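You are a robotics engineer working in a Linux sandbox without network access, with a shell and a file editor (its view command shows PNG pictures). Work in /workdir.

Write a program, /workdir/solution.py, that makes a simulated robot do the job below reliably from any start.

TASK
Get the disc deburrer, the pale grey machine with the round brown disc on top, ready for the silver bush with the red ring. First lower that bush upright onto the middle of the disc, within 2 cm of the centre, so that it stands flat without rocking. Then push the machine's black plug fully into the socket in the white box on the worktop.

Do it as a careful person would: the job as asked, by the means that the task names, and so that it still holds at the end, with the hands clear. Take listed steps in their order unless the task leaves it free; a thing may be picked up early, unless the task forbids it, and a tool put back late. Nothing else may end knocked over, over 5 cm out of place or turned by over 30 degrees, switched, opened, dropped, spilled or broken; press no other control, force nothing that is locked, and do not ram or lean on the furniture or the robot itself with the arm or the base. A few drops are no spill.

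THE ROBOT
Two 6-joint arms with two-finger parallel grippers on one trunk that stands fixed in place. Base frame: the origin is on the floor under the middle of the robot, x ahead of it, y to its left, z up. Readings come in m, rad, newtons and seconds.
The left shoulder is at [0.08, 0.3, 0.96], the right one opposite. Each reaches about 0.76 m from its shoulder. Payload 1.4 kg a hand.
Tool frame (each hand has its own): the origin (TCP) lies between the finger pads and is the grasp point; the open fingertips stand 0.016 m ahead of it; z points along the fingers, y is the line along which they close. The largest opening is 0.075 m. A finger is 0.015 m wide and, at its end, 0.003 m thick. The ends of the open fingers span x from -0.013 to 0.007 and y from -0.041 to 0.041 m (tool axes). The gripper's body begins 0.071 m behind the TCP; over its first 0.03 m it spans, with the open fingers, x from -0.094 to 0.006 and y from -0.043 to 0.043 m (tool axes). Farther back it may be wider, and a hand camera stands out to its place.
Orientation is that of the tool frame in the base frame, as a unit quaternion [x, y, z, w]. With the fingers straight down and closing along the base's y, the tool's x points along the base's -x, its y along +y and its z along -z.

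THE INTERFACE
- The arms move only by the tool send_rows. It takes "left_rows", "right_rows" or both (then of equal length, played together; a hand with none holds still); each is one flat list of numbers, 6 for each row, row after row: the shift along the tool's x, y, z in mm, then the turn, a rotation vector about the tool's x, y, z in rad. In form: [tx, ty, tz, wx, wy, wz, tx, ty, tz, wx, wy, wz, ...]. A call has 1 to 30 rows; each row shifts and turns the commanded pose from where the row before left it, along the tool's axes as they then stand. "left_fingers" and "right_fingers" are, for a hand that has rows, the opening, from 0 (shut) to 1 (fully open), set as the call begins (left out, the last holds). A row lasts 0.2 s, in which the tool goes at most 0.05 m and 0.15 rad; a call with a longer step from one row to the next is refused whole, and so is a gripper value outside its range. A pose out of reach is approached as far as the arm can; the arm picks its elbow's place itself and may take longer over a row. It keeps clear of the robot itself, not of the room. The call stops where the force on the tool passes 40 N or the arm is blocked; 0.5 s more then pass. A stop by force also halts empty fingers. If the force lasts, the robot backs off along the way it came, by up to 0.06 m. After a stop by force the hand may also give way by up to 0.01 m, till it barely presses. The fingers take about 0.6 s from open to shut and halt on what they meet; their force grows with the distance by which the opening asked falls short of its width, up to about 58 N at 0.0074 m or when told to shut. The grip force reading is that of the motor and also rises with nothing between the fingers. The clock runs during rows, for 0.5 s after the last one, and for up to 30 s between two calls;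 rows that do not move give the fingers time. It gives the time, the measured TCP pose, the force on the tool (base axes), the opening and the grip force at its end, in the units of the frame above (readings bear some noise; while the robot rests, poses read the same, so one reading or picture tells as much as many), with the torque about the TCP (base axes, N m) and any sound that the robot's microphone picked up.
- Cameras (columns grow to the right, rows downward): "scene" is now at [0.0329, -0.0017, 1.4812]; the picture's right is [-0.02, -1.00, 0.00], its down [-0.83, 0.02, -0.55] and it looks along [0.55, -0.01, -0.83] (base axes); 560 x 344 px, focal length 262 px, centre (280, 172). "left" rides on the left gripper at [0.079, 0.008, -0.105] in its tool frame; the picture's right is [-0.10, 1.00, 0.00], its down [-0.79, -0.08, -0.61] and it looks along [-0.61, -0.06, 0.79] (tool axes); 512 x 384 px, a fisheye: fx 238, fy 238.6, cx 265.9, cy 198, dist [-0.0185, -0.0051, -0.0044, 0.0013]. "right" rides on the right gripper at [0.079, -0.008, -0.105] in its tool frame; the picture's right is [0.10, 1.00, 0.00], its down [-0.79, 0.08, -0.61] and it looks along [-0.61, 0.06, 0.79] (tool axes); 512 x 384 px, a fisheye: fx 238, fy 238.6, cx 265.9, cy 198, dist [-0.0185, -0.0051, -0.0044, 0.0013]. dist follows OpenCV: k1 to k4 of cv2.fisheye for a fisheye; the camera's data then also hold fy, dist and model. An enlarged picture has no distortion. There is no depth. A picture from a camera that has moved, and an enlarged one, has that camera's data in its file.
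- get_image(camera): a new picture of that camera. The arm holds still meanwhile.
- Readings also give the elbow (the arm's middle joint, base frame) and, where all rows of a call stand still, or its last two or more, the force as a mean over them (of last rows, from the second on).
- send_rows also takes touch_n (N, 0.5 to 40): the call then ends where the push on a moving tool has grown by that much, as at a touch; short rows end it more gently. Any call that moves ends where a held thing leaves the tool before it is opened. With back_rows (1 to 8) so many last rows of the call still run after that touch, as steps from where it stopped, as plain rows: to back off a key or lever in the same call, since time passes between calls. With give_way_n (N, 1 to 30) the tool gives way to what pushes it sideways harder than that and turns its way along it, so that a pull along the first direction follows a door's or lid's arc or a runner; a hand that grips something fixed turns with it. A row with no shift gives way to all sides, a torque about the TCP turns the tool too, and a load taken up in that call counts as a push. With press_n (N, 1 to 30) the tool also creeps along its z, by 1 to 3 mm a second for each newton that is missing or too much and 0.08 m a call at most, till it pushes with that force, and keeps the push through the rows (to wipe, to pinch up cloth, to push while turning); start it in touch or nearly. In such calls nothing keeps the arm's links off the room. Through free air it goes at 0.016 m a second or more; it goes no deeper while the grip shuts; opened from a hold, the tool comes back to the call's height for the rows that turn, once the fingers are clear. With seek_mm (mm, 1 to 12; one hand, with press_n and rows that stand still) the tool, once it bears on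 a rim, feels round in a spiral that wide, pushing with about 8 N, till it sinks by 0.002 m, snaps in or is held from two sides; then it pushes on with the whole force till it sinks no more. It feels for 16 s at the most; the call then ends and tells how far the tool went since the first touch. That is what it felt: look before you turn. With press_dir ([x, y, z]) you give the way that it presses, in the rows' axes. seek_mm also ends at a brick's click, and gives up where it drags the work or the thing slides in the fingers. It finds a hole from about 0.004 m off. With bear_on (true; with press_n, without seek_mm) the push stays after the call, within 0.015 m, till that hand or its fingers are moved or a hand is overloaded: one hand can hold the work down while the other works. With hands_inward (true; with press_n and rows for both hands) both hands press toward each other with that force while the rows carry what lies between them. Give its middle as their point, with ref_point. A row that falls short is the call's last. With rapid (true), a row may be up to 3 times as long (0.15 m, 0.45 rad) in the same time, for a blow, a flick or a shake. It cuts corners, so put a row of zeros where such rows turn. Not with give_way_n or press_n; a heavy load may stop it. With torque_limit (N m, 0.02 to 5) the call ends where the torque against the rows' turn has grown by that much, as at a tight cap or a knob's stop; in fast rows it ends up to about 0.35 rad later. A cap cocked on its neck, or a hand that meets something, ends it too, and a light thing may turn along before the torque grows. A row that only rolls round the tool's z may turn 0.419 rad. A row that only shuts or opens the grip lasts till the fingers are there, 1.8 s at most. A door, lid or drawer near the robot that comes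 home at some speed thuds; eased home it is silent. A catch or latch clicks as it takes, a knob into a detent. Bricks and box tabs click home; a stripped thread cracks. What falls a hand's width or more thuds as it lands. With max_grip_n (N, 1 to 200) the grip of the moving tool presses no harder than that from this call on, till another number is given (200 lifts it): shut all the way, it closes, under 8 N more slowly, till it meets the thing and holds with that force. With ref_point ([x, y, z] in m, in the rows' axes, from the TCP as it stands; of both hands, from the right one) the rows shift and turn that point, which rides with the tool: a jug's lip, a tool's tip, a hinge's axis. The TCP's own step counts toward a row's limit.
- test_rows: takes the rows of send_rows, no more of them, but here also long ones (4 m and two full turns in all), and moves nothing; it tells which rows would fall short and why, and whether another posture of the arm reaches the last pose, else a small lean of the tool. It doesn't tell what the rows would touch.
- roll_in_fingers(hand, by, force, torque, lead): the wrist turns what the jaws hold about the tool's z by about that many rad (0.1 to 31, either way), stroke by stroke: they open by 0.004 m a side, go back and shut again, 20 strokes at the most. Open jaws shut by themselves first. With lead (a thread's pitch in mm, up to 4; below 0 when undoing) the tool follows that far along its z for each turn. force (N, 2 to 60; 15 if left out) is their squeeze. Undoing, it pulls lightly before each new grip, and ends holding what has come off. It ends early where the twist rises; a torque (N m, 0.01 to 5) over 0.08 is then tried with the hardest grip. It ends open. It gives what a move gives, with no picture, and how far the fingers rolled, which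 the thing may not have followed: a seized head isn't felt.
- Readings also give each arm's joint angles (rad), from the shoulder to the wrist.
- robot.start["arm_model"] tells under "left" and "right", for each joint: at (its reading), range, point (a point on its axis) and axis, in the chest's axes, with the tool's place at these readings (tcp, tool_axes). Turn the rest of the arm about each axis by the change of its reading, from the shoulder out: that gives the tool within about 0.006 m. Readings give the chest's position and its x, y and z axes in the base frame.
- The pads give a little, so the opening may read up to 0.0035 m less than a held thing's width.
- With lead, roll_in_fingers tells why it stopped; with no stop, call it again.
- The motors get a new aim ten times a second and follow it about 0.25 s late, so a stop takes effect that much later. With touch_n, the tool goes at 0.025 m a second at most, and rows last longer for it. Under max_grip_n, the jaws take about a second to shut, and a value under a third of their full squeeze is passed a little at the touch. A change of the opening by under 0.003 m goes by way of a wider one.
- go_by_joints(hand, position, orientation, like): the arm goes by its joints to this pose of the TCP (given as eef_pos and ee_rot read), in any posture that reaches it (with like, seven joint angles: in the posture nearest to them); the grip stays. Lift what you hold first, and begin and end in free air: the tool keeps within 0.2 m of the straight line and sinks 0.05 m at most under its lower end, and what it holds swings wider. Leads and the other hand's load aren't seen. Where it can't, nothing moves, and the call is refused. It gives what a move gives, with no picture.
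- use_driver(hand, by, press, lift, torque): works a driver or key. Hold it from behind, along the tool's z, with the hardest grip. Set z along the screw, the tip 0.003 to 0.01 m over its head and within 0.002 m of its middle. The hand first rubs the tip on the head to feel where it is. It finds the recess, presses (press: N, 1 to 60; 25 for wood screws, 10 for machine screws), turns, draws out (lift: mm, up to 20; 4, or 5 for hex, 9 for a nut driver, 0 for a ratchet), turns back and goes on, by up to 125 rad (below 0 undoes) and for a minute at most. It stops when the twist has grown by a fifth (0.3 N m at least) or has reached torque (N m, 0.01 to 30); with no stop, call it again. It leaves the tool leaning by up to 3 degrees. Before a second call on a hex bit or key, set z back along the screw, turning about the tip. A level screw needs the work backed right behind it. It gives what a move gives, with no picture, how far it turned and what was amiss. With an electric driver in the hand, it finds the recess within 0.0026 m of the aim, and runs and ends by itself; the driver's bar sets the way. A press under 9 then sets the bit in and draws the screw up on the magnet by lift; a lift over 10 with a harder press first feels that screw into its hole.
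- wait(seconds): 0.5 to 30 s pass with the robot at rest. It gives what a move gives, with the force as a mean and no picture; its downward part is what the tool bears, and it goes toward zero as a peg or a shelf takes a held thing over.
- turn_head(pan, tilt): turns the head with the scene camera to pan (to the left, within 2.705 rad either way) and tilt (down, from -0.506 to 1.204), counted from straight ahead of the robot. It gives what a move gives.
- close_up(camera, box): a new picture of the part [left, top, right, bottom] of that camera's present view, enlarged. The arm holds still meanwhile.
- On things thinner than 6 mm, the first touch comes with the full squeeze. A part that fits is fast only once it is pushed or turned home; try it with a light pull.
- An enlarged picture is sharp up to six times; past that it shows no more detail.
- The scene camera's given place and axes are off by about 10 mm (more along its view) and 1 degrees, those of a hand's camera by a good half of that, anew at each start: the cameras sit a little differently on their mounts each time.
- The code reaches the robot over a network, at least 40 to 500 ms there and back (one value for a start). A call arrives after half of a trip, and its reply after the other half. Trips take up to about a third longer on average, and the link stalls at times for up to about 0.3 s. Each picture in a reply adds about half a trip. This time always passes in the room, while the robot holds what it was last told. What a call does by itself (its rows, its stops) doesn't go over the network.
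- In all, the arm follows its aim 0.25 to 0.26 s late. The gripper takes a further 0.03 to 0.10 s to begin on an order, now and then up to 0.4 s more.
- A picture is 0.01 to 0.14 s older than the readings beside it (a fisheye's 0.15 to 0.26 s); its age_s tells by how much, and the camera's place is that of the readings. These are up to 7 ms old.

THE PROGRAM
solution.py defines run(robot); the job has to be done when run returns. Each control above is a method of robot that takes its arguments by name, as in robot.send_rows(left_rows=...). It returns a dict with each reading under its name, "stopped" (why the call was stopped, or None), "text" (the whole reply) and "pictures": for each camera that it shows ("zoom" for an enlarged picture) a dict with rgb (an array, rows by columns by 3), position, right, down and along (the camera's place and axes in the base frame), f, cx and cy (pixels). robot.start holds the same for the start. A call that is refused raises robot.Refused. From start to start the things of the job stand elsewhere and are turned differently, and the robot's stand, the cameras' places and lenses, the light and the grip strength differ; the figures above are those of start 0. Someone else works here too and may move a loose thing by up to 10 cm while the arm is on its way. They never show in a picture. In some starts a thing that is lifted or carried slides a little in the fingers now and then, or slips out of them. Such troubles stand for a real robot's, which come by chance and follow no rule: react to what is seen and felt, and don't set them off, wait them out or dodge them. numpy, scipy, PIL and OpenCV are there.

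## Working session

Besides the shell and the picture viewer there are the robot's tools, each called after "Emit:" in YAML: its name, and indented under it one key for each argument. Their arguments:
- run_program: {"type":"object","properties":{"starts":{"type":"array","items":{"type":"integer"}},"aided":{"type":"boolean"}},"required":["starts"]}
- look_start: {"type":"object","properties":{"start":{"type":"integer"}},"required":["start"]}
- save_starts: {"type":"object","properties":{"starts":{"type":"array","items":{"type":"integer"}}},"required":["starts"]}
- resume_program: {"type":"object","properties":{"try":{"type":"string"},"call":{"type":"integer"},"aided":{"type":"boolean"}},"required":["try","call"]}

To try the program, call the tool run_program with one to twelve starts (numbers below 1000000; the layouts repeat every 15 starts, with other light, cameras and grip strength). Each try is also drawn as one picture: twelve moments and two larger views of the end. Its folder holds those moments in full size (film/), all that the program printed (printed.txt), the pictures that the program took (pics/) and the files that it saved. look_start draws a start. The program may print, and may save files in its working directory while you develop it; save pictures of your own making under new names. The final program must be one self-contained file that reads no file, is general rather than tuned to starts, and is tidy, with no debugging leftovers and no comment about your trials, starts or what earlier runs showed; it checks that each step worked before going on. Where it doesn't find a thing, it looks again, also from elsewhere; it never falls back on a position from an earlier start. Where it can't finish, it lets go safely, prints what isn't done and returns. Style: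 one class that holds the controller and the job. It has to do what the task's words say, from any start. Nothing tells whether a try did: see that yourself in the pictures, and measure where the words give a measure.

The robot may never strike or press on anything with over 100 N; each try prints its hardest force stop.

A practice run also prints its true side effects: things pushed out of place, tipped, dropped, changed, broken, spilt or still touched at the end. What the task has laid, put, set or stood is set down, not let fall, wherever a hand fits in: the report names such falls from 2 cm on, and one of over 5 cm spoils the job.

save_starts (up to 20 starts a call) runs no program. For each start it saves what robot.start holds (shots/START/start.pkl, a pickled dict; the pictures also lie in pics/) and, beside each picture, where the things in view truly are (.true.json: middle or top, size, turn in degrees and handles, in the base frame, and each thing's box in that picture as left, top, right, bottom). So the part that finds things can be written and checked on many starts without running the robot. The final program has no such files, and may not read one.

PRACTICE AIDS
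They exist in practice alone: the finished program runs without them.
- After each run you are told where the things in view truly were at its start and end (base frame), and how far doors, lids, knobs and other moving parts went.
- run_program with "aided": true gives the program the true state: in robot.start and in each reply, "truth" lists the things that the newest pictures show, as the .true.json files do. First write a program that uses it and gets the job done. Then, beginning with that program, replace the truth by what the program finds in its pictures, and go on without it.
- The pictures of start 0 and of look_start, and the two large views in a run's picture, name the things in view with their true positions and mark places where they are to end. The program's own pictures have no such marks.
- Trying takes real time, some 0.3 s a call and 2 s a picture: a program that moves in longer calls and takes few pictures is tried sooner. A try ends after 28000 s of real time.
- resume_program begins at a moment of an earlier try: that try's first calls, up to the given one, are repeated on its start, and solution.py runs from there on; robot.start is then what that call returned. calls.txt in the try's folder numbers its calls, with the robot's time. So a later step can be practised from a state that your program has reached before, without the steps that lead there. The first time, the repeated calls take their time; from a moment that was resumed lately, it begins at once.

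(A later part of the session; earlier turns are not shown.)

```bash
cd /workdir/dev; cat p1.py p2.py
```

```text
"""Stand the red-ringed bush on the deburrer's disc, then push the deburrer's plug into its socket."""
import itertools

import cv2
import numpy as np
from numpy.linalg import inv, norm
from scipy.spatial.transform import Rotation

X, Y, Z = np.eye(3)
DARK, BRIGHT, EITHER, LINE, RED = 1, -1, 0, 2, 3    # what an outline's inside is like; LINE is a thin dark line
NOTHING = dict(pose=None, score=0.0, shown=0.0, length=0.0)


# ---------------------------------------------------------------- geometry (poses are 4 x 4; all of it broadcasts)

def unit(v):
    return v / (norm(v, axis=-1, keepdims=True) + 1e-12)


def turn(vector):
    return Rotation.from_rotvec(np.reshape(vector, (-1, 3))).as_matrix().reshape(np.shape(vector)[:-1] + (3, 3))


def about(axis, degrees):
    return turn(np.multiply.outer(np.radians(degrees), axis))


def pose(place, R=np.eye(3)):
    P = np.zeros(np.broadcast_shapes(np.shape(place)[:-1], R.shape[:-2]) + (4, 4))
    P[..., :3, :3], P[..., :3, 3], P[..., 3, 3] = R, place, 1
    return P


def at(P):
    return P[..., :3, 3]


def axes(P):
    return P[..., :3, :3]


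def apply(P, points):
    return points @ axes(P).swapaxes(-1, -2) + (at(P) if np.ndim(points) == 1 else at(P)[..., None, :])


def moved(P, shift, angle=np.zeros(3)):
    """P shifted, and turned about its own origin, both in base axes."""
    return pose(at(P) + shift, turn(angle) @ axes(P))


def twist(A, B):
    """The shift and the turn that take pose A to pose B."""
    R = axes(B) @ axes(A).swapaxes(-1, -2)
    angle = Rotation.from_matrix(R.reshape(-1, 3, 3)).as_rotvec().reshape(R.shape[:-1])
    return np.concatenate([at(B) - at(A), angle], -1)


def grid(*ranges):
    return np.stack(np.meshgrid(*ranges, indexing="ij"), -1).reshape(-1, len(ranges))


def shades(box, eye, points):
    """Whether a box (pose, half sizes) lies between the eye and the points."""
    eye, points = apply(inv(box[0]), eye[..., None, :]), apply(inv(box[0]), points)
    a, b = [(side * np.array(box[1]) - eye) / (points - eye + 1e-12) for side in (-1, 1)]
    near, far = np.minimum(a, b).max(-1), np.maximum(a, b).min(-1)
    return (near < far) & (near < 1) & (far > 0)


def distance(box, points):
    """Signed distance of points from a box."""
    d = np.abs(apply(inv(box[0]), points)) - box[1]
    return norm(np.maximum(d, 0), axis=-1) + np.minimum(d.max(-1), 0)


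def spread(shift, degrees):
    """Standard deviations of a pose."""
    return np.r_[np.broadcast_to(shift, 3), np.radians(np.broadcast_to(degrees, 3))]


# ---------------------------------------------------------------- pictures

def camera(picture):
    rgb = cv2.GaussianBlur(picture["rgb"].astype(np.float32), (0, 0), 0.9)
    R = Rotation.from_matrix(np.array([picture[k] for k in ("right", "down", "along")]).T).as_matrix()
    return dict(pose=pose(picture["position"], R), f=picture["f"], centre=np.array([picture["cx"], picture["cy"]]),
                size=np.array(rgb.shape[1::-1]), rgb=rgb, grey=rgb.mean(2) + 12, screens=[],
                red=(rgb[..., 0] - rgb[..., 1:].max(2)) / (rgb[..., 0] + 25))


def project(cam, points):
    d = (points - at(cam["pose"])) @ axes(cam["pose"])
    return cam["centre"] + cam["f"] * d[..., :2] / np.maximum(d[..., 2:], 1e-3)


def ray(cam, uv):
    d = (uv - cam["centre"]) / cam["f"]
    return unit(np.concatenate([d, np.ones_like(d[..., :1])], -1)) @ axes(cam["pose"]).T


def on_level(cam, uv, z):
    d = ray(cam, uv)
    return at(cam["pose"]) + d * (z - cam["pose"][2, 3]) / d[..., 2:]


def scale(cam, point):
    """Pixels to the metre at a point."""
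    return cam["f"] / np.maximum((point - at(cam["pose"])) @ cam["pose"][:3, 2], 1e-3)


def within(cam, uv, margin=3):
    return ((uv > margin) & (uv < cam["size"] - 1 - margin)).all(-1)


def sample(image, uv):
    spots = np.resize(uv.astype(np.float32), (uv.size // 1024 + 1, 512, 2))
    values = cv2.remap(image, spots, None, cv2.INTER_LINEAR, borderMode=cv2.BORDER_REPLICATE)
    return values.reshape((-1,) + image.shape[2:])[:uv.size // 2].reshape(uv.shape[:-1] + image.shape[2:])


# ---------------------------------------------------------------- outlines
# An outline has one row for each point: place, tangent, outward direction, kind and weight, in the thing's frame.

def outline(points, tangent, outward, kind, weight=1.0):
    parts = [np.broadcast_to(v, points.shape) for v in (points, tangent, outward)]
    return np.concatenate(parts + [np.broadcast_to(v, points.shape[:-1])[..., None] for v in (kind, weight)], -1)


def joined(*parts):
    lead = np.broadcast_shapes(*[p.shape[:-2] for p in parts])
    return np.concatenate([np.broadcast_to(p, lead + p.shape[-2:]) for p in parts], -2)


def circle(centre, radius, n, kind, axis=Z):
    out = about(axis, np.arange(n) * 360 / n) @ X
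    return outline(centre + radius * out, np.cross(axis, out), out, kind)


def rod(eye, start, end, radius, n, kind):
    """The two flanks of a cylinder."""
    along = unit(end - start)
    side = unit(np.cross(along, start - eye))[..., None, :]
    return joined(*[outline(np.linspace(start, end, n) + radius * out, along, out, kind) for out in (side, -side)])


def block(eye, centre, half, radius, n, kind):
    """The silhouette of a box with rounded edges."""
    inner, parts = np.array(half) - radius, []
    for k, sa, sb in itertools.product(range(3), (1, -1), (1, -1)):
        e, a, b = np.roll(np.eye(3), -k, 0) * [[1], [sa], [sb]]
        middle, count = centre + inner * (a + b), max(2, round(n * inner[k] / inner.max()))
        flanks = rod(eye, middle - inner * e, middle + inner * e, radius, count, kind)
        flanks = np.where((flanks[..., :1, 6:9] @ (a + b) > 0)[..., None], flanks[..., :count, :], flanks[..., count:, :])
        flanks[..., 10] = (flanks[..., 6:9] @ a >= 0) & (flanks[..., 6:9] @ b >= 0)
        parts.append(flanks)
    return joined(*parts)


def seen_as(cam, shape, P):
    """A thing's outline at pose P: points, pixels, pixel normals, their change with a shift, kinds and weights."""
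    eye = at(cam["pose"])
    rows = shape(apply(inv(P), eye))
    points, R = apply(P, rows[..., :3]), axes(P).swapaxes(-1, -2)
    plane = np.cross(rows[..., 3:6] @ R, points - eye)
    plane *= np.sign((plane * (rows[..., 6:9] @ R)).sum(-1, keepdims=True) + 1e-15)
    normal = plane @ cam["pose"][:3, :2]
    gain = plane / (norm(normal, axis=-1, keepdims=True) + 1e-12) * scale(cam, points)[..., None]
    uv = project(cam, points)
    shown = within(cam, uv)
    for box in cam["screens"]:
        shown &= ~shades((box[0], np.add(box[1], 0.0015)), eye, points)
    weight = rows[..., 10] * norm(plane, axis=-1) / norm(points - eye, axis=-1)
    return points, uv, unit(normal), gain, rows[..., 9], weight * shown, weight


def nearest_edges(cam, uv, normal, kind, reach, width, weak=0.015):
    """For each point, the way along its normal to the best edge of its kind, and that edge's strength (0 to 1)."""
    s = np.arange(-2 * (reach + width + 1), 2 * (reach + width + 1) + 1) / 2
    spots = uv[:, None] + s[:, None] * normal[:, None]
    side = 1.5 * normal[:, None, ::-1] * (1, -1)
    grey, red = [sum(sample(cam[key], spots + k * side) for k in (-1, 0, 1)) / 3 for key in ("grey", "red")]
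    level = np.where(kind[:, None] == RED, -red, grey / grey.mean(1, keepdims=True))
    slope = np.roll(level, -2, 1) - np.roll(level, 2, 1)
    left, right = np.roll(level, 2 * width, 1), np.roll(level, -2 * width, 1)
    dip = 1.5 * (np.minimum(left, right) - level)
    r = np.select([kind[:, None] == LINE, kind[:, None] == EITHER], [dip, np.abs(slope)], np.sign(kind)[:, None] * slope)
    before, after = np.roll(r, 1, 1), np.roll(r, -1, 1)
    peak = (r >= before) & (r > after) & (r > weak) & (np.abs(s) <= reach)
    merit = peak * r / (np.abs(r) + 4 * weak) * np.exp(-(s / reach) ** 2)
    best = np.arange(len(uv)), merit.argmax(1)
    a, b, c = before[best], r[best], after[best]
    way = s[best[1]] + np.clip(0.25 * (a - c) / np.minimum(a - 2 * b + c, -1e-9), -0.25, 0.25)
    return way, peak[best] * b / (np.abs(b) + 2 * weak)


def fit(cam, shape, P, sigma, reach=0.005, prior=None):
    """Draw an outline onto the picture's edges, from pose P on, held to the prior pose by the deviations sigma."""
    prior, hold = P if prior is None else prior, np.diag(sigma ** -2.0) if sigma.ndim == 1 else inv(sigma @ sigma.T)
    pixels = scale(cam, at(P))
    for span in np.ceil(np.geomspace(max(2, reach * pixels), 2, 7)).astype(int):
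        points, uv, normal, gain, kind, weight, whole = seen_as(cam, shape, P)
        use = weight > 0
        if use.sum() < 8:
            return NOTHING
        way, strength = nearest_edges(cam, uv[use], normal[use], kind[use], span, max(2, round(0.0007 * pixels)))
        J = np.hstack([gain[use], np.cross(points[use] - at(P), gain[use])])
        x = np.zeros(6)
        for width in np.geomspace(span, max(0.8, span / 5), 6):
            w = weight[use] * strength / (1 + ((way - J @ x) / width) ** 2) ** 2 / max(1, span / 3) ** 2 / 2
            info = J.T @ (w[:, None] * J)
            x = np.linalg.solve(info + hold, J.T @ (w * way) + hold @ twist(P, prior))
        P = moved(P, x[:3], x[3:])
    met = strength * np.exp(-((way - J @ x) / max(1.5, 0.0005 * pixels)) ** 2)
    return dict(pose=P, score=np.average(met, weights=weight[use]), shown=weight.sum() / whole.sum(),
                length=weight.sum(), info=info)


def merit(found):
    return (found["score"] - G['b1']) * found["length"]


def likeliest(cam, shape, poses, count, blur=0.0009, boost=1):
    """Of many poses, some unlike ones whose outlines run best along the picture's edges."""
    pixels = np.median(scale(cam, at(poses)))
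    soft = cv2.GaussianBlur(np.log(cam["grey"]), (0, 0), blur * pixels)
    slopes = np.dstack(np.gradient(soft)[::-1]) * blur * pixels
    scores = []
    for part in np.array_split(poses, len(poses) // 2000 + 1):
        _, uv, normal, _, kind, weight, _ = seen_as(cam, shape, part)
        slope = sample(slopes, uv)
        size = norm(slope, axis=-1)
        cosine = (slope * normal).sum(-1) / (size + 1e-9)
        met = np.where((np.abs(kind) == 1) & (kind * cosine < 0), 0, cosine ** 8) * size / (size + 0.04)
        scores.append(((met - G['b2']) * weight).sum(-1))
    left, chosen = poses[np.argsort(-np.concatenate(scores) * boost)[:2000]], []
    while len(left) and len(chosen) < count:
        chosen.append(left[0])
        left = left[norm(twist(left[0], left) / spread(0.006, 18), axis=1) > 1]
    return chosen


# ---------------------------------------------------------------- the things (sizes in m)
G = dict(seam=-0.0085, pin=0.0024, pw=0.6, b1=0.35, b2=0.1, sw=1.0, e1=0.2, e2=0.3, e3=1, px=0.0177, py=0.0197, pz=0.012, pr=0.0056, ta=0.5, sr=0.0053, sl=0.033, sz=0.0018, s0=0.022,
         dr=0.058, hx=0.0067, gr=0.0643, gz=-0.006, gb=-0.011, mx=0.0795, my=0.0847, mt=-0.0112, mr=0.012, mc=0.0,
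         bn=0.013, bb=0.0175, bh=0.057, bs=0.032, bo=0.00465, r0=0.0446, r1=0.0495, bt=0.0127)
PINS = 0.0312   # from the middle of the plug's body to the tips of its pins
GRIP = 0.006 * Z    # where the fingers hold the plug, in the tool frame
CORD_ROOT = np.array([0.058, -0.085, -0.076])   # where the cord leaves the machine
CORD = 0.125    # how far the plug's end of the cord may go from there
BUSH_WEIGHT = 4.3
NECK = 0.051    # where the bush is held, above its foot


def blobs(mask):
    """The pixels of each connected patch, the largest first."""
    count, labels, stats, _ = cv2.connectedComponentsWithStats(mask.astype(np.uint8))
    for k in sorted(range(1, count), key=lambda k: -stats[k, 4])[:8]:
        yield np.argwhere(labels == k)[:, ::-1].astype(float)


def facing(rows, eye):
    """Of a circle round an upright cylinder, the half toward the eye."""
    front = ((eye[..., None, :] - rows[..., :3]) * rows[..., 6:9]).sum(-1) > 0.25 * norm(eye[..., None, :2], axis=-1)
    return outline(rows[..., :3] + 0 * eye[..., None, :], rows[..., 3:6], rows[..., 6:9], rows[..., 9], front * rows[..., 10])


def machine_outline(eye):
    """Origin: the middle of the disc's top."""
    case = block(eye, (G['mt'] - 0.04) * Z + G['mc'] * X, (G['mx'], G['my'], 0.04), G['mr'], 30, EITHER)
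    case[..., 10] *= (case[..., 2] > -0.075) & ~shades((pose(-0.006 * Z), (0.064, 0.064, 0.006)), eye, case[..., :3])
    return joined(case, circle(0 * Z, G['dr'], 48, EITHER), circle(0 * Z, G['hx'], 12, BRIGHT),
                  facing(circle(G['gb'] * Z, G['gr'], 64, DARK), eye))


def find_discs(cam):
    """Where the middle of a round, level, brown disc may be."""
    r, g, b = np.moveaxis(cam["rgb"] / np.percentile(cam["rgb"], 90, (0, 1)), 2, 0)
    brown = (r - b > 0.13 * (r + 0.1)) & (g > 0.53 * r) & (g > 0.93 * b) & (r < 0.85)
    for pixels in blobs(cv2.morphologyEx(brown.astype(np.uint8), cv2.MORPH_OPEN, np.ones((3, 3)))):
        rim = cv2.convexHull(pixels.astype(np.float32))[:, 0]
        if len(rim) > 7 and (ray(cam, rim)[:, 2] < -0.1).all():
            eye = at(cam["pose"])
            flat = on_level(cam, rim, eye[2] - 1)[:, :2].astype(np.float32)
            middle, radius = cv2.minEnclosingCircle(flat)
            if cv2.contourArea(flat) > 0.75 * np.pi * radius ** 2:
                place = eye + (np.r_[middle, eye[2] - 1] - eye) * G['dr'] / radius
                if 0.6 < place[2] < 1.25:
                    yield place


def find_machine(cam, expected, sigma, span=0.04):
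    """The machine, from the white nut in the middle of its disc, within span of where it is expected."""
    pixels, eye = scale(cam, at(expected)), at(cam["pose"])
    brown = (cam["rgb"][..., 0] - cam["rgb"][..., 2]) / (cam["rgb"][..., 0] + 25)
    nut = cv2.GaussianBlur(brown, (0, 0), 0.012 * pixels) - cv2.GaussianBlur(brown, (0, 0), 0.002 * pixels)
    nut *= cv2.GaussianBlur(cam["grey"], (0, 0), 0.002 * pixels) > cv2.GaussianBlur(cam["grey"], (0, 0), 0.012 * pixels)
    spots = peaks(nut, 0.01 * pixels, 0.03)
    spots = spots[norm(spots - project(cam, at(expected)), axis=1) < span * pixels][:4]
    places = eye + ray(cam, spots)[:, None] * (norm(at(expected) - eye) + np.linspace(-span, span, 9))[:, None]
    tilts = about(cam["pose"][:3, 0], np.array([-1.5, -0.75, 0, 0.75, 1.5]) * np.degrees(sigma[3]))
    turns = about(Z, np.array([-1.5, -0.75, 0, 0.75, 1.5]) * np.degrees(sigma[5]))
    poses = pose(places.reshape(-1, 1, 1, 3), tilts[:, None] @ turns @ axes(expected)).reshape(-1, 4, 4)
    guesses = [expected] + (likeliest(cam, machine_outline, poses, 4, 0.002) if len(poses) else [])
    return max((fit(cam, machine_outline, P, sigma, 0.006, expected) for P in guesses), key=merit)


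def peaks(image, apart, least):
    """The pixels where an image has a local maximum, the highest first."""
    spots = np.argwhere((image == cv2.dilate(image, np.ones((int(apart) | 1,) * 2))) & (image > least))
    return spots[np.argsort(-image[tuple(spots.T)]), ::-1].astype(float)


def socket_outline(eye):
    """Origin: the middle of the plate's top; the holes lie along y."""
    rim = block(eye, -0.005 * Z, (0.042, 0.042, 0.005), 0.003, 24, EITHER)
    rim[..., 10] *= (rim[..., 2] > -0.004) & (np.abs(rim[..., 5]) < 0.5)
    holes = [circle(side * 0.0095 * Y, 0.0028, 16, DARK) for side in (1, -1)]
    seams = [outline(out * 0.042 + np.linspace(-0.034, 0.034, 16)[:, None] * along + G['seam'] * Z + 0 * eye[..., None, :], along,
                     -Z, LINE, (eye @ out - 0.042 > 0.6 * eye[..., 2])[..., None]) for out, along in ((-X, Y), (Y, X), (-Y, X))]
    return joined(rim, circle(0 * Z, 0.02485, 48, LINE), *holes, *seams)


def find_socket(cam, expected, sigma, span=0.05):
    """The socket, from a pair of dark spots on a light ground, within span of where it is expected."""
    pixels, eye, grey = scale(cam, at(expected)), at(cam["pose"]), np.log(cam["grey"])
    disc = cv2.getStructuringElement(cv2.MORPH_ELLIPSE, (int(0.011 * pixels) | 1,) * 2)
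    ground = cv2.morphologyEx(grey, cv2.MORPH_CLOSE, disc)
    dark = cv2.GaussianBlur(ground - grey, (0, 0), 0.001 * pixels) * (ground > np.percentile(grey, 98) - 0.6)
    spots = peaks(dark, 0.005 * pixels, 0.03)
    spots = spots[norm(spots - project(cam, at(expected)), axis=1) < (span + 0.01) * pixels][:150]
    rays, poses = ray(cam, spots), []
    for tilt in about(cam["pose"][:3, 0], np.array([-1.5, -0.75, 0, 0.75, 1.5]) * np.degrees(sigma[3])):
        R = tilt @ axes(expected)
        flat = rays / np.maximum(-rays @ R[:, 2:], 0.02)
        a, b = np.triu_indices(len(flat), 1)
        line = (flat[a] - flat[b]) @ R
        places = eye + (flat[a] + flat[b]) / 2 * 0.019 / norm(line, axis=1, keepdims=True)
        angles = (np.degrees(np.arctan2(line[:, 1], line[:, 0])) % 180) - 90
        off = places - at(expected)
        near = (norm(off, axis=1) < span) & (np.abs(off[:, 2]) < 0.06) & (np.abs(angles) < 3 * np.degrees(sigma[5]) + 5)
        poses += list(pose(places[near], R @ about(Z, angles[near])))
    offsets = np.arange(-0.012, 0.013, 0.001)
    guesses = likeliest(cam, socket_outline, moved(expected, grid(offsets, offsets) @ cam["pose"][:3, :2].T), 2)
    guesses += likeliest(cam, socket_outline, np.array(poses), 4) if poses else []
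    return max((fit(cam, socket_outline, P, sigma, 0.004, expected) for P in guesses), key=merit)


def bush_outline(eye):
    """Origin: the middle of the foot."""
    bands = [facing(circle(h * Z, G['bn'], 32, RED), eye) for h in (G['r0'], G['r1'])]
    bands[0][..., 6:9], bands[1][..., 6:9] = -Z, Z
    top = joined(circle(G['bh'] * Z, G['bo'], 12, DARK), circle(G['bh'] * Z, G['bt'], 24, EITHER))
    top = outline(top[:, :3] + 0 * eye[..., None, :], top[:, 3:6], top[:, 6:9], top[:, 9],
                  eye[..., 2:] - G['bh'] > 0.15 * norm(eye, axis=-1, keepdims=True))
    return joined(rod(eye, 0.002 * Z, G['bs'] * Z, G['bb'], 12, EITHER), rod(eye, 0.04 * Z, 0.055 * Z, G['bn'], 8, EITHER),
                  facing(circle(0.0005 * Z, G['bb'], 32, EITHER), eye), top, *bands)


def find_bush(cam, poses, sigma):
    """The likeliest of these poses of the bush: red on its ring, and neither above nor below it."""
    toward = apply(inv(poses), at(cam["pose"]))
    around = about(Z, np.degrees(np.arctan2(toward[:, 1:2], toward[:, :1])) + (-45, -20, 0, 20, 45)) @ X * G['bn']
    below, ring, above = [project(cam, apply(poses, around + h * Z)) for h in (0.041, 0.047, 0.053)]
    red = sample(cam["red"], ring)
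    band = np.minimum(red - sample(cam["red"], below), red - sample(cam["red"], above)).mean(1) * within(cam, ring).all(1)
    poses = poses[band > max(0.06, 0.5 * band.max())]
    guesses = likeliest(cam, bush_outline, poses, 4) if len(poses) else []
    return max((fit(cam, bush_outline, P, sigma, 0.004) for P in guesses), key=merit, default=NOTHING)


def find_bin(cam, table, R, height=0.09):
    """A box, turned like R, round the largest red thing on the worktop."""
    for pixels in blobs(cam["red"] > 0.3):
        ends = [on_level(cam, pixels, z) @ R for z in (table, table + height)]
        low, high = np.max([e.min(0) for e in ends], 0)[:2], np.min([e.max(0) for e in ends], 0)[:2]
        if (high - low > 0.05).all():
            return [(pose(np.r_[(R @ np.r_[low + high, 0])[:2] / 2, table + height / 2], R), np.r_[high - low, height] / 2)]
    return []


def plug_body(eye, n=5):
    half = np.array([G['px'], G['py'], G['pz']]); inner = half - G['pr']
    parts = [block(eye, 0 * Z, half, G['pr'], n, EITHER)]
    for side, along in ((X, Y), (-X, Y), (Y, X), (-Y, X)):
        middle = inner * (side + Z) + G['pr'] * (np.sin(G['ta']) * side + np.cos(G['ta']) * Z)
        shown = ((eye - middle) @ side > 0.25 * norm(eye, axis=-1)) & (eye[..., 2] - middle[2] > 0.15 * norm(eye, axis=-1))
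        points = np.linspace(middle - inner * along, middle + inner * along, n) + 0 * eye[..., None, :]
        parts.append(outline(points, along, side - Z, BRIGHT, 0.6 * shown[..., None]))
    return joined(*parts)


def plug_stub(eye):
    stub = rod(eye, -G['s0'] * Y + G['sz'] * Z, -G['sl'] * Y + G['sz'] * Z, G['sr'], 7, EITHER)
    stub = joined(stub, circle(-G['sl'] * Y + G['sz'] * Z, G['sr'], 12, EITHER, Y) + 0 * eye[..., None, :1])
    stub[..., 10] *= G['sw'] * ~shades((np.eye(4), (G['px'], G['py'], G['pz'])), eye, stub[..., :3])
    return stub


def plug_outline(eye):
    body = plug_body(eye, 16)
    body[..., 10] *= ~shades((pose(-0.028 * Y + G['sz'] * Z), (0.005, 0.009, 0.005)), eye, body[..., :3])
    pins = joined(*[rod(eye, np.array([x, 0, -0.013]), np.array([x, 0, -0.028]), G['pin'], 9, EITHER) for x in (-0.0095, 0.0095)])
    pins[..., 10] *= G['pw'] * ~shades((np.eye(4), (G['px'], G['py'], G['pz'])), eye, pins[..., :3])
    return joined(body, plug_stub(eye), pins)


def leanings(most, step):
    """Turns about level axes, up to so many degrees."""
    steps = np.arange(-most, most + 1, step)
    turns = grid(steps, steps, [0])
    return turn(np.radians(turns[norm(turns, axis=1) <= most]))


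def resting(places, R):
    """Poses of the plug, turned by each R, with its lowest point at each place's height."""
    ends = np.vstack([grid((-0.0095, 0.0095), [0], [-PINS]), grid((-0.018, 0.018), (-0.02, 0.02), (-0.012, 0.012))])
    R = R.reshape(-1, 3, 3)
    return pose(places[:, None] - (R[:, 2] @ ends.T).min(1)[:, None] * Z, R).reshape(-1, 4, 4)


def plainness(cam, poses, white, stub=False):
    """How far the faces of a plug at these poses would be dark, colourless and even (0 to 1)."""
    eye, half, spots = at(cam["pose"]), np.array([G['px'], G['py'], G['pz']]), grid([1], (-1, 0, 1), (-1, 0, 1))
    toward = unit(((eye - at(poses))[:, None] @ axes(poses))[:, 0])
    faces = np.array([np.roll(spots, k, 1) * (half - 0.006 * (np.arange(3) != k)) for k in range(3)])
    points = apply(poses, (faces * np.sign(toward)[:, None, None]).reshape(-1, 27, 3))
    uv = project(cam, points)
    weight = np.repeat(np.abs(toward) / half, 9, 1) * within(cam, uv)
    for box in cam["screens"]:
        weight *= ~shades(box, eye, points)
    if stub:
        weight *= ~shades((poses[0] @ pose(-0.028 * Y + G['sz'] * Z), (0.007, 0.009, 0.007)), eye, points)
    colour = (sample(cam["rgb"], uv).reshape(-1, 3, 9, 3) + 10) / (white + 10)
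    level = colour.mean(-1)
    odd = (np.log(level / np.median(level, -1, keepdims=True)) / G['e1']) ** 2 + (np.ptp(colour, axis=-1) / level / G['e2']) ** 2
    return ((np.exp(-odd) * (level < 0.62)).reshape(-1, 27) * weight).sum(1) / (weight.sum(1) + 1e-9)


def find_plug(cam, poses, white, sigma, expected=np.eye(4), trust=0.0):
    """The likeliest of these poses of the plug; little lean from the expected pose counts, and by trust, little turn."""
    poses = poses[sample(cam["grey"], project(cam, at(poses))) < 0.65 * white.mean()]
    if not len(poses):
        return NOTHING
    plain = np.concatenate([plainness(cam, part, white) for part in np.array_split(poses, len(poses) // 5000 + 1)])
    use = plain >= 0.6 * plain.max()
    guesses = likeliest(cam, plug_body, poses[use], 8, 0.0011, (plain * (1 - tilt(inv(expected) @ poses) / 200))[use])
    fits = [fit(cam, plug_outline, P @ pose(0 * Z, R), sigma, 0.003) for P in guesses for R in about(Z, np.arange(4) * 90)]
    fits.append(fit(cam, plug_outline, expected, sigma, 0.003))
    for found in fits:
        found["worth"] = -np.inf
        if found["score"]:
            change, found["plain"] = inv(expected) @ found["pose"], plainness(cam, found["pose"][None], white, True)[0]
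            found["worth"] = merit(found) * found["plain"] - 0.15 * tilt(change) + trust * (change[1, 1] - 1)
    global ALL; ALL = fits
    return max(fits, key=lambda found: found["worth"])


def find_fingertip(cam, tip, direction):
    """The pixel where a dark finger ends, near the tip's expected place."""
    uv, pixels = project(cam, tip), scale(cam, tip)
    along = unit(project(cam, tip + 0.001 * direction) - uv)
    off = norm(np.dstack(np.indices(cam["grey"].shape)[::-1]) - uv, axis=2) / pixels
    dark, light = np.percentile(cam["grey"][off < 0.022], [2, 70])
    for finger in blobs((cam["grey"] < (dark + light) / 2) & (off < 0.04) & (light > 2 * dark)):
        end = finger[finger @ along > (finger @ along).max() - 0.001 * pixels]
        return end.mean(0) + along * ((end @ along).max() - end.mean(0) @ along)
```

```bash
cd /workdir/dev; cat p3.py p4.py
```

```text
# ---------------------------------------------------------------- the arm and the hand

JOINTS = [0, 1, 3, 4, 5, 6]                         # the readings that are real joints
STIFFNESS = np.array([80, 80, 80, 10, 10, 10.0])    # N m / rad
GIVE = 0.0004                                       # m / N: how far the arm bends without the readings showing it
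FULL = 0.075                                        # the widest opening


def hand_pose(place, azimuth, lean, roll=0):
    """Fingers leaning forward from straight down, toward the azimuth; without roll they close level (degrees)."""
    return pose(place, about(Z, azimuth) @ about(X, roll) @ about(-Y, lean) @ np.diag([-1.0, 1, -1]))


def heading(direction):
    return np.degrees(np.arctan2(direction[..., 1], direction[..., 0]))


def tilt(P):
    return np.degrees(np.arccos(np.clip(P[..., 2, 2], -1, 1)))


def levelled(P):
    """P set upright by the least turn."""
    axis = np.cross(P[..., :3, 2], Z)
    return moved(P, 0, unit(axis) * np.radians(tilt(P))[..., None])


def forward(arm, q):
    """The tool's pose and Jacobian at joint angles q."""
    P, points, lines = np.eye(4), [], []
    for k in range(6):
        points.append(apply(P, arm["point"][k]) + 0 * q[..., :3])
        lines.append(axes(P) @ arm["axis"][k] + 0 * q[..., :3])
        R = turn((q[..., k, None] - arm["at"][k]) * arm["axis"][k])
        P = P @ pose(arm["point"][k] - R @ arm["point"][k], R)
    P, points, lines = P @ arm["tool"], np.stack(points, -2), np.stack(lines, -2)
    return P, np.concatenate([np.cross(lines, at(P)[..., None, :] - points), lines], -1).swapaxes(-1, -2)


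def solve(arm, goals):
    """Joint angles for these poses, and how far (rad) they stay from their limits: negative where out of reach."""
    low, high = arm["range"].T + [[0, 0, 0.53, 0, 0, 0], [0] * 6]
    q, weight = arm["at"] + 0 * at(goals)[..., :1], np.array([1, 1, 1, 0.2, 0.2, 0.2])
    for _ in range(25):
        P, J = forward(arm, q)
        miss, J = twist(P, goals) * weight, J * weight[:, None]
        step = np.linalg.solve(J.swapaxes(-1, -2) @ J + 1e-4 * np.eye(6), J.swapaxes(-1, -2) @ miss[..., None])[..., 0]
        q = np.clip(q + step / np.maximum(1, np.abs(step).max(-1, keepdims=True) / 0.4), low, high)
    return q, np.minimum(q - low, high - q).min(-1) - 50 * norm(miss, axis=-1)


def hand_points(width):
    """Points on the fingers, the gripper's body and its camera, in the tool frame."""
    z, share, outer, side = grid(np.linspace(0.016, -0.06, 9), (0, 0.33, 0.67, 1), (0, 1), (1, -1)).T
    back = np.interp(z, (-0.045, -0.035, 0.016), (-0.093, -0.06, -0.005))
    fingers = np.stack([0.007 + share * (back - 0.007), side * outer * (0.008 - 0.31 * z), z], 1)
    body = grid((-0.094, -0.044, 0.006), (-0.045, 0, 0.045), (-0.071, -0.1, -0.15))
    points = np.vstack([fingers, body, grid((0.071, 0.093), (-0.02, 0.02), (-0.101, -0.123)), [[0.04, 0, -0.112]]])
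    return points + np.multiply.outer(width, np.outer(np.r_[side, np.zeros(len(points) - len(side))], Y / 2))


def clearance(poses, width, boxes):
    points = apply(poses, hand_points(width))
    return np.min([distance(box, points).min(-1) for box in boxes], 0)


def arm_model(start, hand):
    model, chest = start["arm_model"][hand], pose(start["chest position"], np.transpose(start["chest axes"]))
    part = {key: np.array(model[key], float)[JOINTS] for key in ("at", "range", "point", "axis")}
    tool = pose(model["tcp"], Rotation.from_matrix(np.transpose(model["tool_axes"])).as_matrix())
    return dict(part, point=apply(chest, part["point"]), axis=unit(part["axis"] @ axes(chest).T), tool=chest @ tool)


class Job:
    """Moves both arms and does the job. Places are given in the frame that the head's camera sees."""

    def __init__(self, robot):
        self.robot, self.now = robot, dict(robot.start)
        self.wide = robot.start["pictures"]["scene"]
        hands = ("left", "right")
        self.arm = {hand: arm_model(robot.start, hand) for hand in hands}
        self.aim = {hand: self.read(hand) for hand in hands}        # the commanded pose
        self.home = dict(self.aim)
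        self.fisheye = {hand: robot.start["pictures"][hand] for hand in hands}
        self.mount = {hand: inv(self.read(hand)) @ camera(self.fisheye[hand])["pose"] for hand in hands}
        self.lens_shift = {hand: np.zeros(3) for hand in hands}     # where its camera truly sits on the hand
        self.fault = {hand: np.zeros(9) for hand in hands}          # errors of six joints and of the frame's origin
        self.doubt = {hand: np.diag(np.r_[np.radians([1, 1, 1.5, 3.5, 3, 2.5]), [0.015] * 3] ** 2) for hand in hands}
        self.force = dict.fromkeys(hands, 0.0)                      # upward, N
        self.boxes, self.white, self.snapped, self.plug = {}, {}, False, np.eye(4)

    # ------------------------------------------------------------ moving

    def read(self, hand):
        return pose(self.now[hand + "_eef_pos"], Rotation.from_quat(self.now[hand + "_ee_rot"]).as_matrix())

    def joints(self, hand):
        return np.array(self.now[hand + "_joint angles"])[JOINTS]

    def width(self, hand):
        return self.now[hand + "_gripper_width"]

    def effect(self, hand, q):
        """How the nine errors shift and turn the tool."""
        return np.hstack([forward(self.arm[hand], q)[1], np.eye(6, 3)])

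    def where(self, hand):
        """The tool's pose, corrected by what its camera has seen."""
        off = self.effect(hand, self.joints(hand)) @ self.fault[hand]
        return moved(self.read(hand), off[:3], off[3:])

    def send(self, hand, aims, opening=None, **options):
        """Play one row to each of these commanded poses. Tells whether all were played."""
        if opening is not None:
            options[hand + "_fingers"] = float(np.clip(opening / FULL, 0, 1))
        for first in range(0, len(aims), 30):
            part, before = np.array(aims[first:first + 30]), self.joints(hand)
            steps = twist(np.eye(4), inv(np.concatenate([[self.aim[hand]], part[:-1]])) @ part)
            reply = self.robot.send_rows(**{hand + "_rows": (steps * spread(1000, np.degrees(1))).ravel().tolist()}, **options)
            self.now.update(reply)
            self.snapped |= "snap" in str(reply.get("heard"))
            self.doubt[hand] += np.diag(np.r_[0.03 * (self.joints(hand) - before), 0, 0, 0] ** 2)
            if reply["stopped"] or any("out of reach" in key for key in reply):
                self.aim[hand], self.force[hand] = self.read(hand), 0.0
                return False
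            self.aim[hand] = part[-1]
        return True

    def glide(self, hand, aims, speed=0.15, **options):
        """Take the command through these poses on straight lines, easing in and out, and rest."""
        rows = [self.aim[hand]]
        for aim in aims:
            way = twist(rows[-1], aim)
            seconds = 1.5 * max(norm(way[:3]) / speed, norm(way[3:]) / min(0.65, 6 * speed), 0.1)
            share = np.linspace(0, 1, int(seconds / 0.2) + 2)[1:, None]
            share = share ** 2 * (3 - 2 * share)
            rows += list(moved(rows[-1], share * way[:3], share * way[3:]))
        return self.send(hand, rows[1:] + rows[-1:], **options)

    def aim_for(self, hand, goal):
        """The command under which the tool truly stands at the goal and exerts the force that is set."""
        q = solve(self.arm[hand], goal)[0]
        off = self.effect(hand, q) @ self.fault[hand]
        return self.loaded(hand, moved(goal, -off[:3], -off[3:]), q, self.force[hand] * Z)

    def loaded(self, hand, aim, q, force):
        """A command with the lead that the soft joints, at angles q, need for this force."""
        P, J = forward(self.arm[hand], q)
        lead = twist(P, forward(self.arm[hand], q + J[:3].T @ force / STIFFNESS)[0])
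        return moved(aim, lead[:3], lead[3:])

    def exert(self, hand, force, **options):
        """Make the tool bear a weight where it is, or with a negative force, press down."""
        change, self.force[hand] = force - self.force[hand], force
        return self.glide(hand, [self.loaded(hand, self.aim[hand], self.joints(hand), change * Z)], **options)

    def ease(self, hand):
        """Go from pressing to barely touching, without lifting what was pressed."""
        here, self.force[hand] = moved(self.where(hand), -GIVE * self.force[hand] * Z), -1.5
        self.go(hand, here)

    def go(self, hand, *goals, **options):
        return self.glide(hand, [self.aim_for(hand, goal) for goal in goals], **options)

    def settle(self, hand, goal, within=0.0015, tries=6, point=np.zeros(3), speed=0.05):
        """Lead the command beyond the goal till the soft joints have brought a point of the tool there."""
        for done in range(tries + 1):
            miss = twist(self.where(hand) @ pose(point), goal @ pose(point))
            if norm(miss[:3] / within) < 1 and norm(miss[3:]) < 0.02:
                return True
            aim = moved(self.aim[hand] @ pose(point), miss[:3], miss[3:]) @ pose(-point)
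            if done == tries or norm(at(aim) - at(self.aim_for(hand, goal))) > 0.04 or not self.glide(hand, [aim], speed):
                return False

    def fingers(self, hand, opening, **options):
        self.send(hand, [self.aim[hand]] * 4, opening, **options)
        return self.width(hand)

    def slack(self, hand, poses):
        arm = dict(self.arm[hand], at=self.arm[hand]["at"] - self.fault[hand][:6])
        return solve(arm, moved(poses, -self.fault[hand][6:]))[1]

    def reachable(self, hand, goal, point=np.zeros(3)):
        """The goal, leaned forward about a point of the tool as far as the arm needs."""
        poses = goal @ pose(point, about(-Y, np.arange(0, 31, 2))) @ pose(-point)
        return poses[np.argmax(np.minimum(self.slack(hand, poses), 0.05))]

    def strain(self, hand, poses, opening, rise=0.03):
        """How near these poses, and those a little higher, come to the arm's limits and to the things; 1 is too near."""
        slack = np.minimum(self.slack(hand, poses), self.slack(hand, moved(poses, rise * Z)))
        gap = clearance(poses, opening, self.boxes.values())
        return np.exp((0.05 - np.maximum(slack, -1)) / 0.12) + np.exp((0.002 - gap) / 0.005)

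    # ------------------------------------------------------------ looking

    def surface(self, centre, span, step):
        """Points on whatever is uppermost, within span of a centre."""
        offsets = np.arange(-span, span + step / 2, step)
        points = grid(centre[0] + offsets, centre[1] + offsets, [self.table])
        for P, half in self.boxes.values():
            over = (np.abs(apply(inv(P), points)[:, :2]) < half[:2]).all(1)
            points[over, 2] = np.maximum(points[over, 2], P[2, 3] + half[2])
        return points

    def close_up(self, name, low, high, size):
        low, high = np.clip(low, 0, size - 20), np.clip(high, 20, size)
        box = [int(v) for v in np.r_[low, np.maximum(high, low + 20)]]
        return camera(self.robot.close_up(camera=name, box=box)["pictures"]["zoom"])

    def head_view(self, point, span):
        """An enlarged picture from the head, span metres wide round a point."""
        cam = camera(self.wide)
        half = span / 2 * scale(cam, point) * cam["size"] / cam["size"][0]
        return self.close_up("scene", project(cam, point) - half, project(cam, point) + half, cam["size"])

    def face(self, pan, down):
        self.now.update(self.robot.turn_head(pan=float(pan), tilt=float(down)))
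        self.wide = self.robot.get_image(camera="scene")["pictures"]["scene"]

    def hand_view(self, hand, points, margin=0.012):
        """An enlarged picture from a hand that takes in these points."""
        lens, shift = self.fisheye[hand], pose(self.lens_shift[hand])
        seen = apply(inv(self.where(hand) @ shift @ self.mount[hand]), np.atleast_2d(points))
        angles = np.arccos(unit(seen)[:, 2:]) * unit(seen[:, :2])
        uv, pad = [lens["cx"], lens["cy"]] + lens["f"] * angles, lens["f"] * margin / norm(seen, axis=1, keepdims=True)
        low, high = (uv - pad).min(0), (uv + pad).max(0)
        size = np.array(lens["rgb"].shape[1::-1])
        half = np.clip((high - low).max() / 2, 45, 160)
        middle = np.clip((low + high) / 2, half, size - half)
        cam = self.close_up(hand, middle - half, middle + half, size)
        cam["pose"] = self.where(hand) @ shift @ inv(self.read(hand)) @ cam["pose"]
        return cam

    def calibrate(self, hand, side):
        """Find where the camera sits on the hand, from the open fingertips against the light room."""
        for lean, azimuth in ((70, 0), (75, 20), (75, -20), (65, 35)):
            self.go(hand, hand_pose([0.46, side * 0.28, self.table + 0.23], side * azimuth, lean), opening=FULL)
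            tips = apply(self.where(hand), grid([0.007], np.array([-1, 1]) * (self.width(hand) / 2 + 0.0015), [0.016]))
            cam = self.hand_view(hand, tips, 0.025)
            spots = [find_fingertip(cam, tip, axes(self.where(hand)) @ [0.4, 0, 1]) for tip in tips]
            if all(spot is not None for spot in spots):
                across = np.array([np.eye(3) - np.outer(d, d) for d in ray(cam, np.array(spots))])
                eye = np.linalg.solve(across.sum(0), (across @ tips[..., None]).sum(0)[:, 0])
                if norm(across @ (tips - eye)[..., None], axis=1).max() < 0.0015 and norm(eye - at(cam["pose"])) < 0.03:
                    self.lens_shift[hand] = (eye - at(cam["pose"])) @ axes(self.where(hand))
                    return
        raise RuntimeError(f"the {hand} camera does not show the fingertips")

    def bearings(self, hand, cam, finder, known):
        """Correct the hand's pose, and this picture's, by a fixed thing whose pose is known."""
        doubt = self.doubt[hand] + np.diag(np.r_[np.radians([0.1, 0.1, 0.1, 0.4, 0.3, 0.3]), [0.0015] * 3] ** 2)
        before, H = self.where(hand), self.effect(hand, self.joints(hand))
        H[:3] += np.cross(H[3:].T, at(known) - at(before)).T
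        sigma = np.sqrt(np.diag(H @ doubt @ H.T)) + spread(0.004, 1)
        found = finder(cam, known, sigma, min(0.08, 2.5 * sigma[:3].max() + 0.01))
        if found["score"] < 0.5 or found["shown"] < 0.25:
            return False
        noise = inv(found["info"] + np.diag(spread(0.1, 30) ** -2.0)) + np.diag(spread(0.0002, 0.3) ** 2)
        gain = doubt @ H.T @ inv(H @ doubt @ H.T + noise)
        self.fault[hand] += gain @ twist(found["pose"], known)
        self.doubt[hand] = doubt - gain @ H @ doubt
        cam["pose"] = self.where(hand) @ inv(before) @ cam["pose"]
        return True

    def survey(self):
        """Find the machine, the socket and the bin from the head."""
        for pan, down in ((None, None), (0, 0.8), (0.6, 0.8), (-0.6, 0.8), (0, 0.45), (1.2, 0.8), (-1.2, 0.8)):
            if pan is not None:
                self.face(pan, down)
            for disc in find_discs(camera(self.wide)):
                way = disc - 0.05 * Z - self.wide["position"]
                self.face(np.radians(heading(way)), np.arctan2(-way[2], norm(way[:2])))
                if self.survey_round(disc):
                    return
        raise RuntimeError("the deburrer and its socket are not to be seen")

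    def survey_round(self, disc):
        whole = self.head_view(disc - 0.05 * Z, 0.8)
        socket = find_socket(whole, pose(disc - 0.057 * Z), spread((0.3, 0.3, 0.03), (1.5, 1.5, 30)), 0.3)
        if socket["score"] < 0.3:
            return False
        socket = find_socket(self.head_view(at(socket["pose"]), 0.25), socket["pose"], spread(0.02, (1.5, 1.5, 5)), 0.03)
        if socket["score"] < 0.55:
            return False
        self.socket = levelled(socket["pose"])
        self.table, R = self.socket[2, 3] - 0.039, axes(self.socket)
        cam = self.head_view(disc - 0.03 * Z, 0.4)
        disc = on_level(cam, project(cam, disc), self.table + 0.096)
        machine = find_machine(cam, pose(disc, R), spread((0.02, 0.02, 0.002), (1, 1, 3)), 0.03)
        if machine["score"] < 0.5:
            return False
        self.machine = levelled(machine["pose"])
        self.boxes = dict(table=(self.machine @ pose([0.28, 0, -0.146]), (0.4, 0.6, 0.05)),
                          socket=(self.socket @ pose(-0.0195 * Z), (0.042, 0.042, 0.0195)),
                          case=(self.machine @ pose(-0.0535 * Z), (0.08, 0.085, 0.0425)),
                          disc=(self.machine @ pose(-0.005 * Z), (0.06, 0.06, 0.005)))
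        self.boxes.update(zip(["bin"], find_bin(whole, self.table, R)))
        return True

    def raise_hand(self, hand):
        self.glide(hand, [hand_pose(at(self.home[hand]) + [-0.025, 0, 0.095], 0, 15)])

    def park(self, hand):
        """Take a hand back over the things, to beside its place at the start."""
        here = self.where(hand)
        side = np.sign(self.home[hand][1, 3])
        clear = hand_pose([0.42, side * 0.3, self.table + 0.22], 0, 50)
        self.go(hand, moved(here, max(0, self.table + 0.2 - here[2, 3]) * Z - 0.04 * unit(here[:3, 2] * [1, 1, 0])), clear)
```

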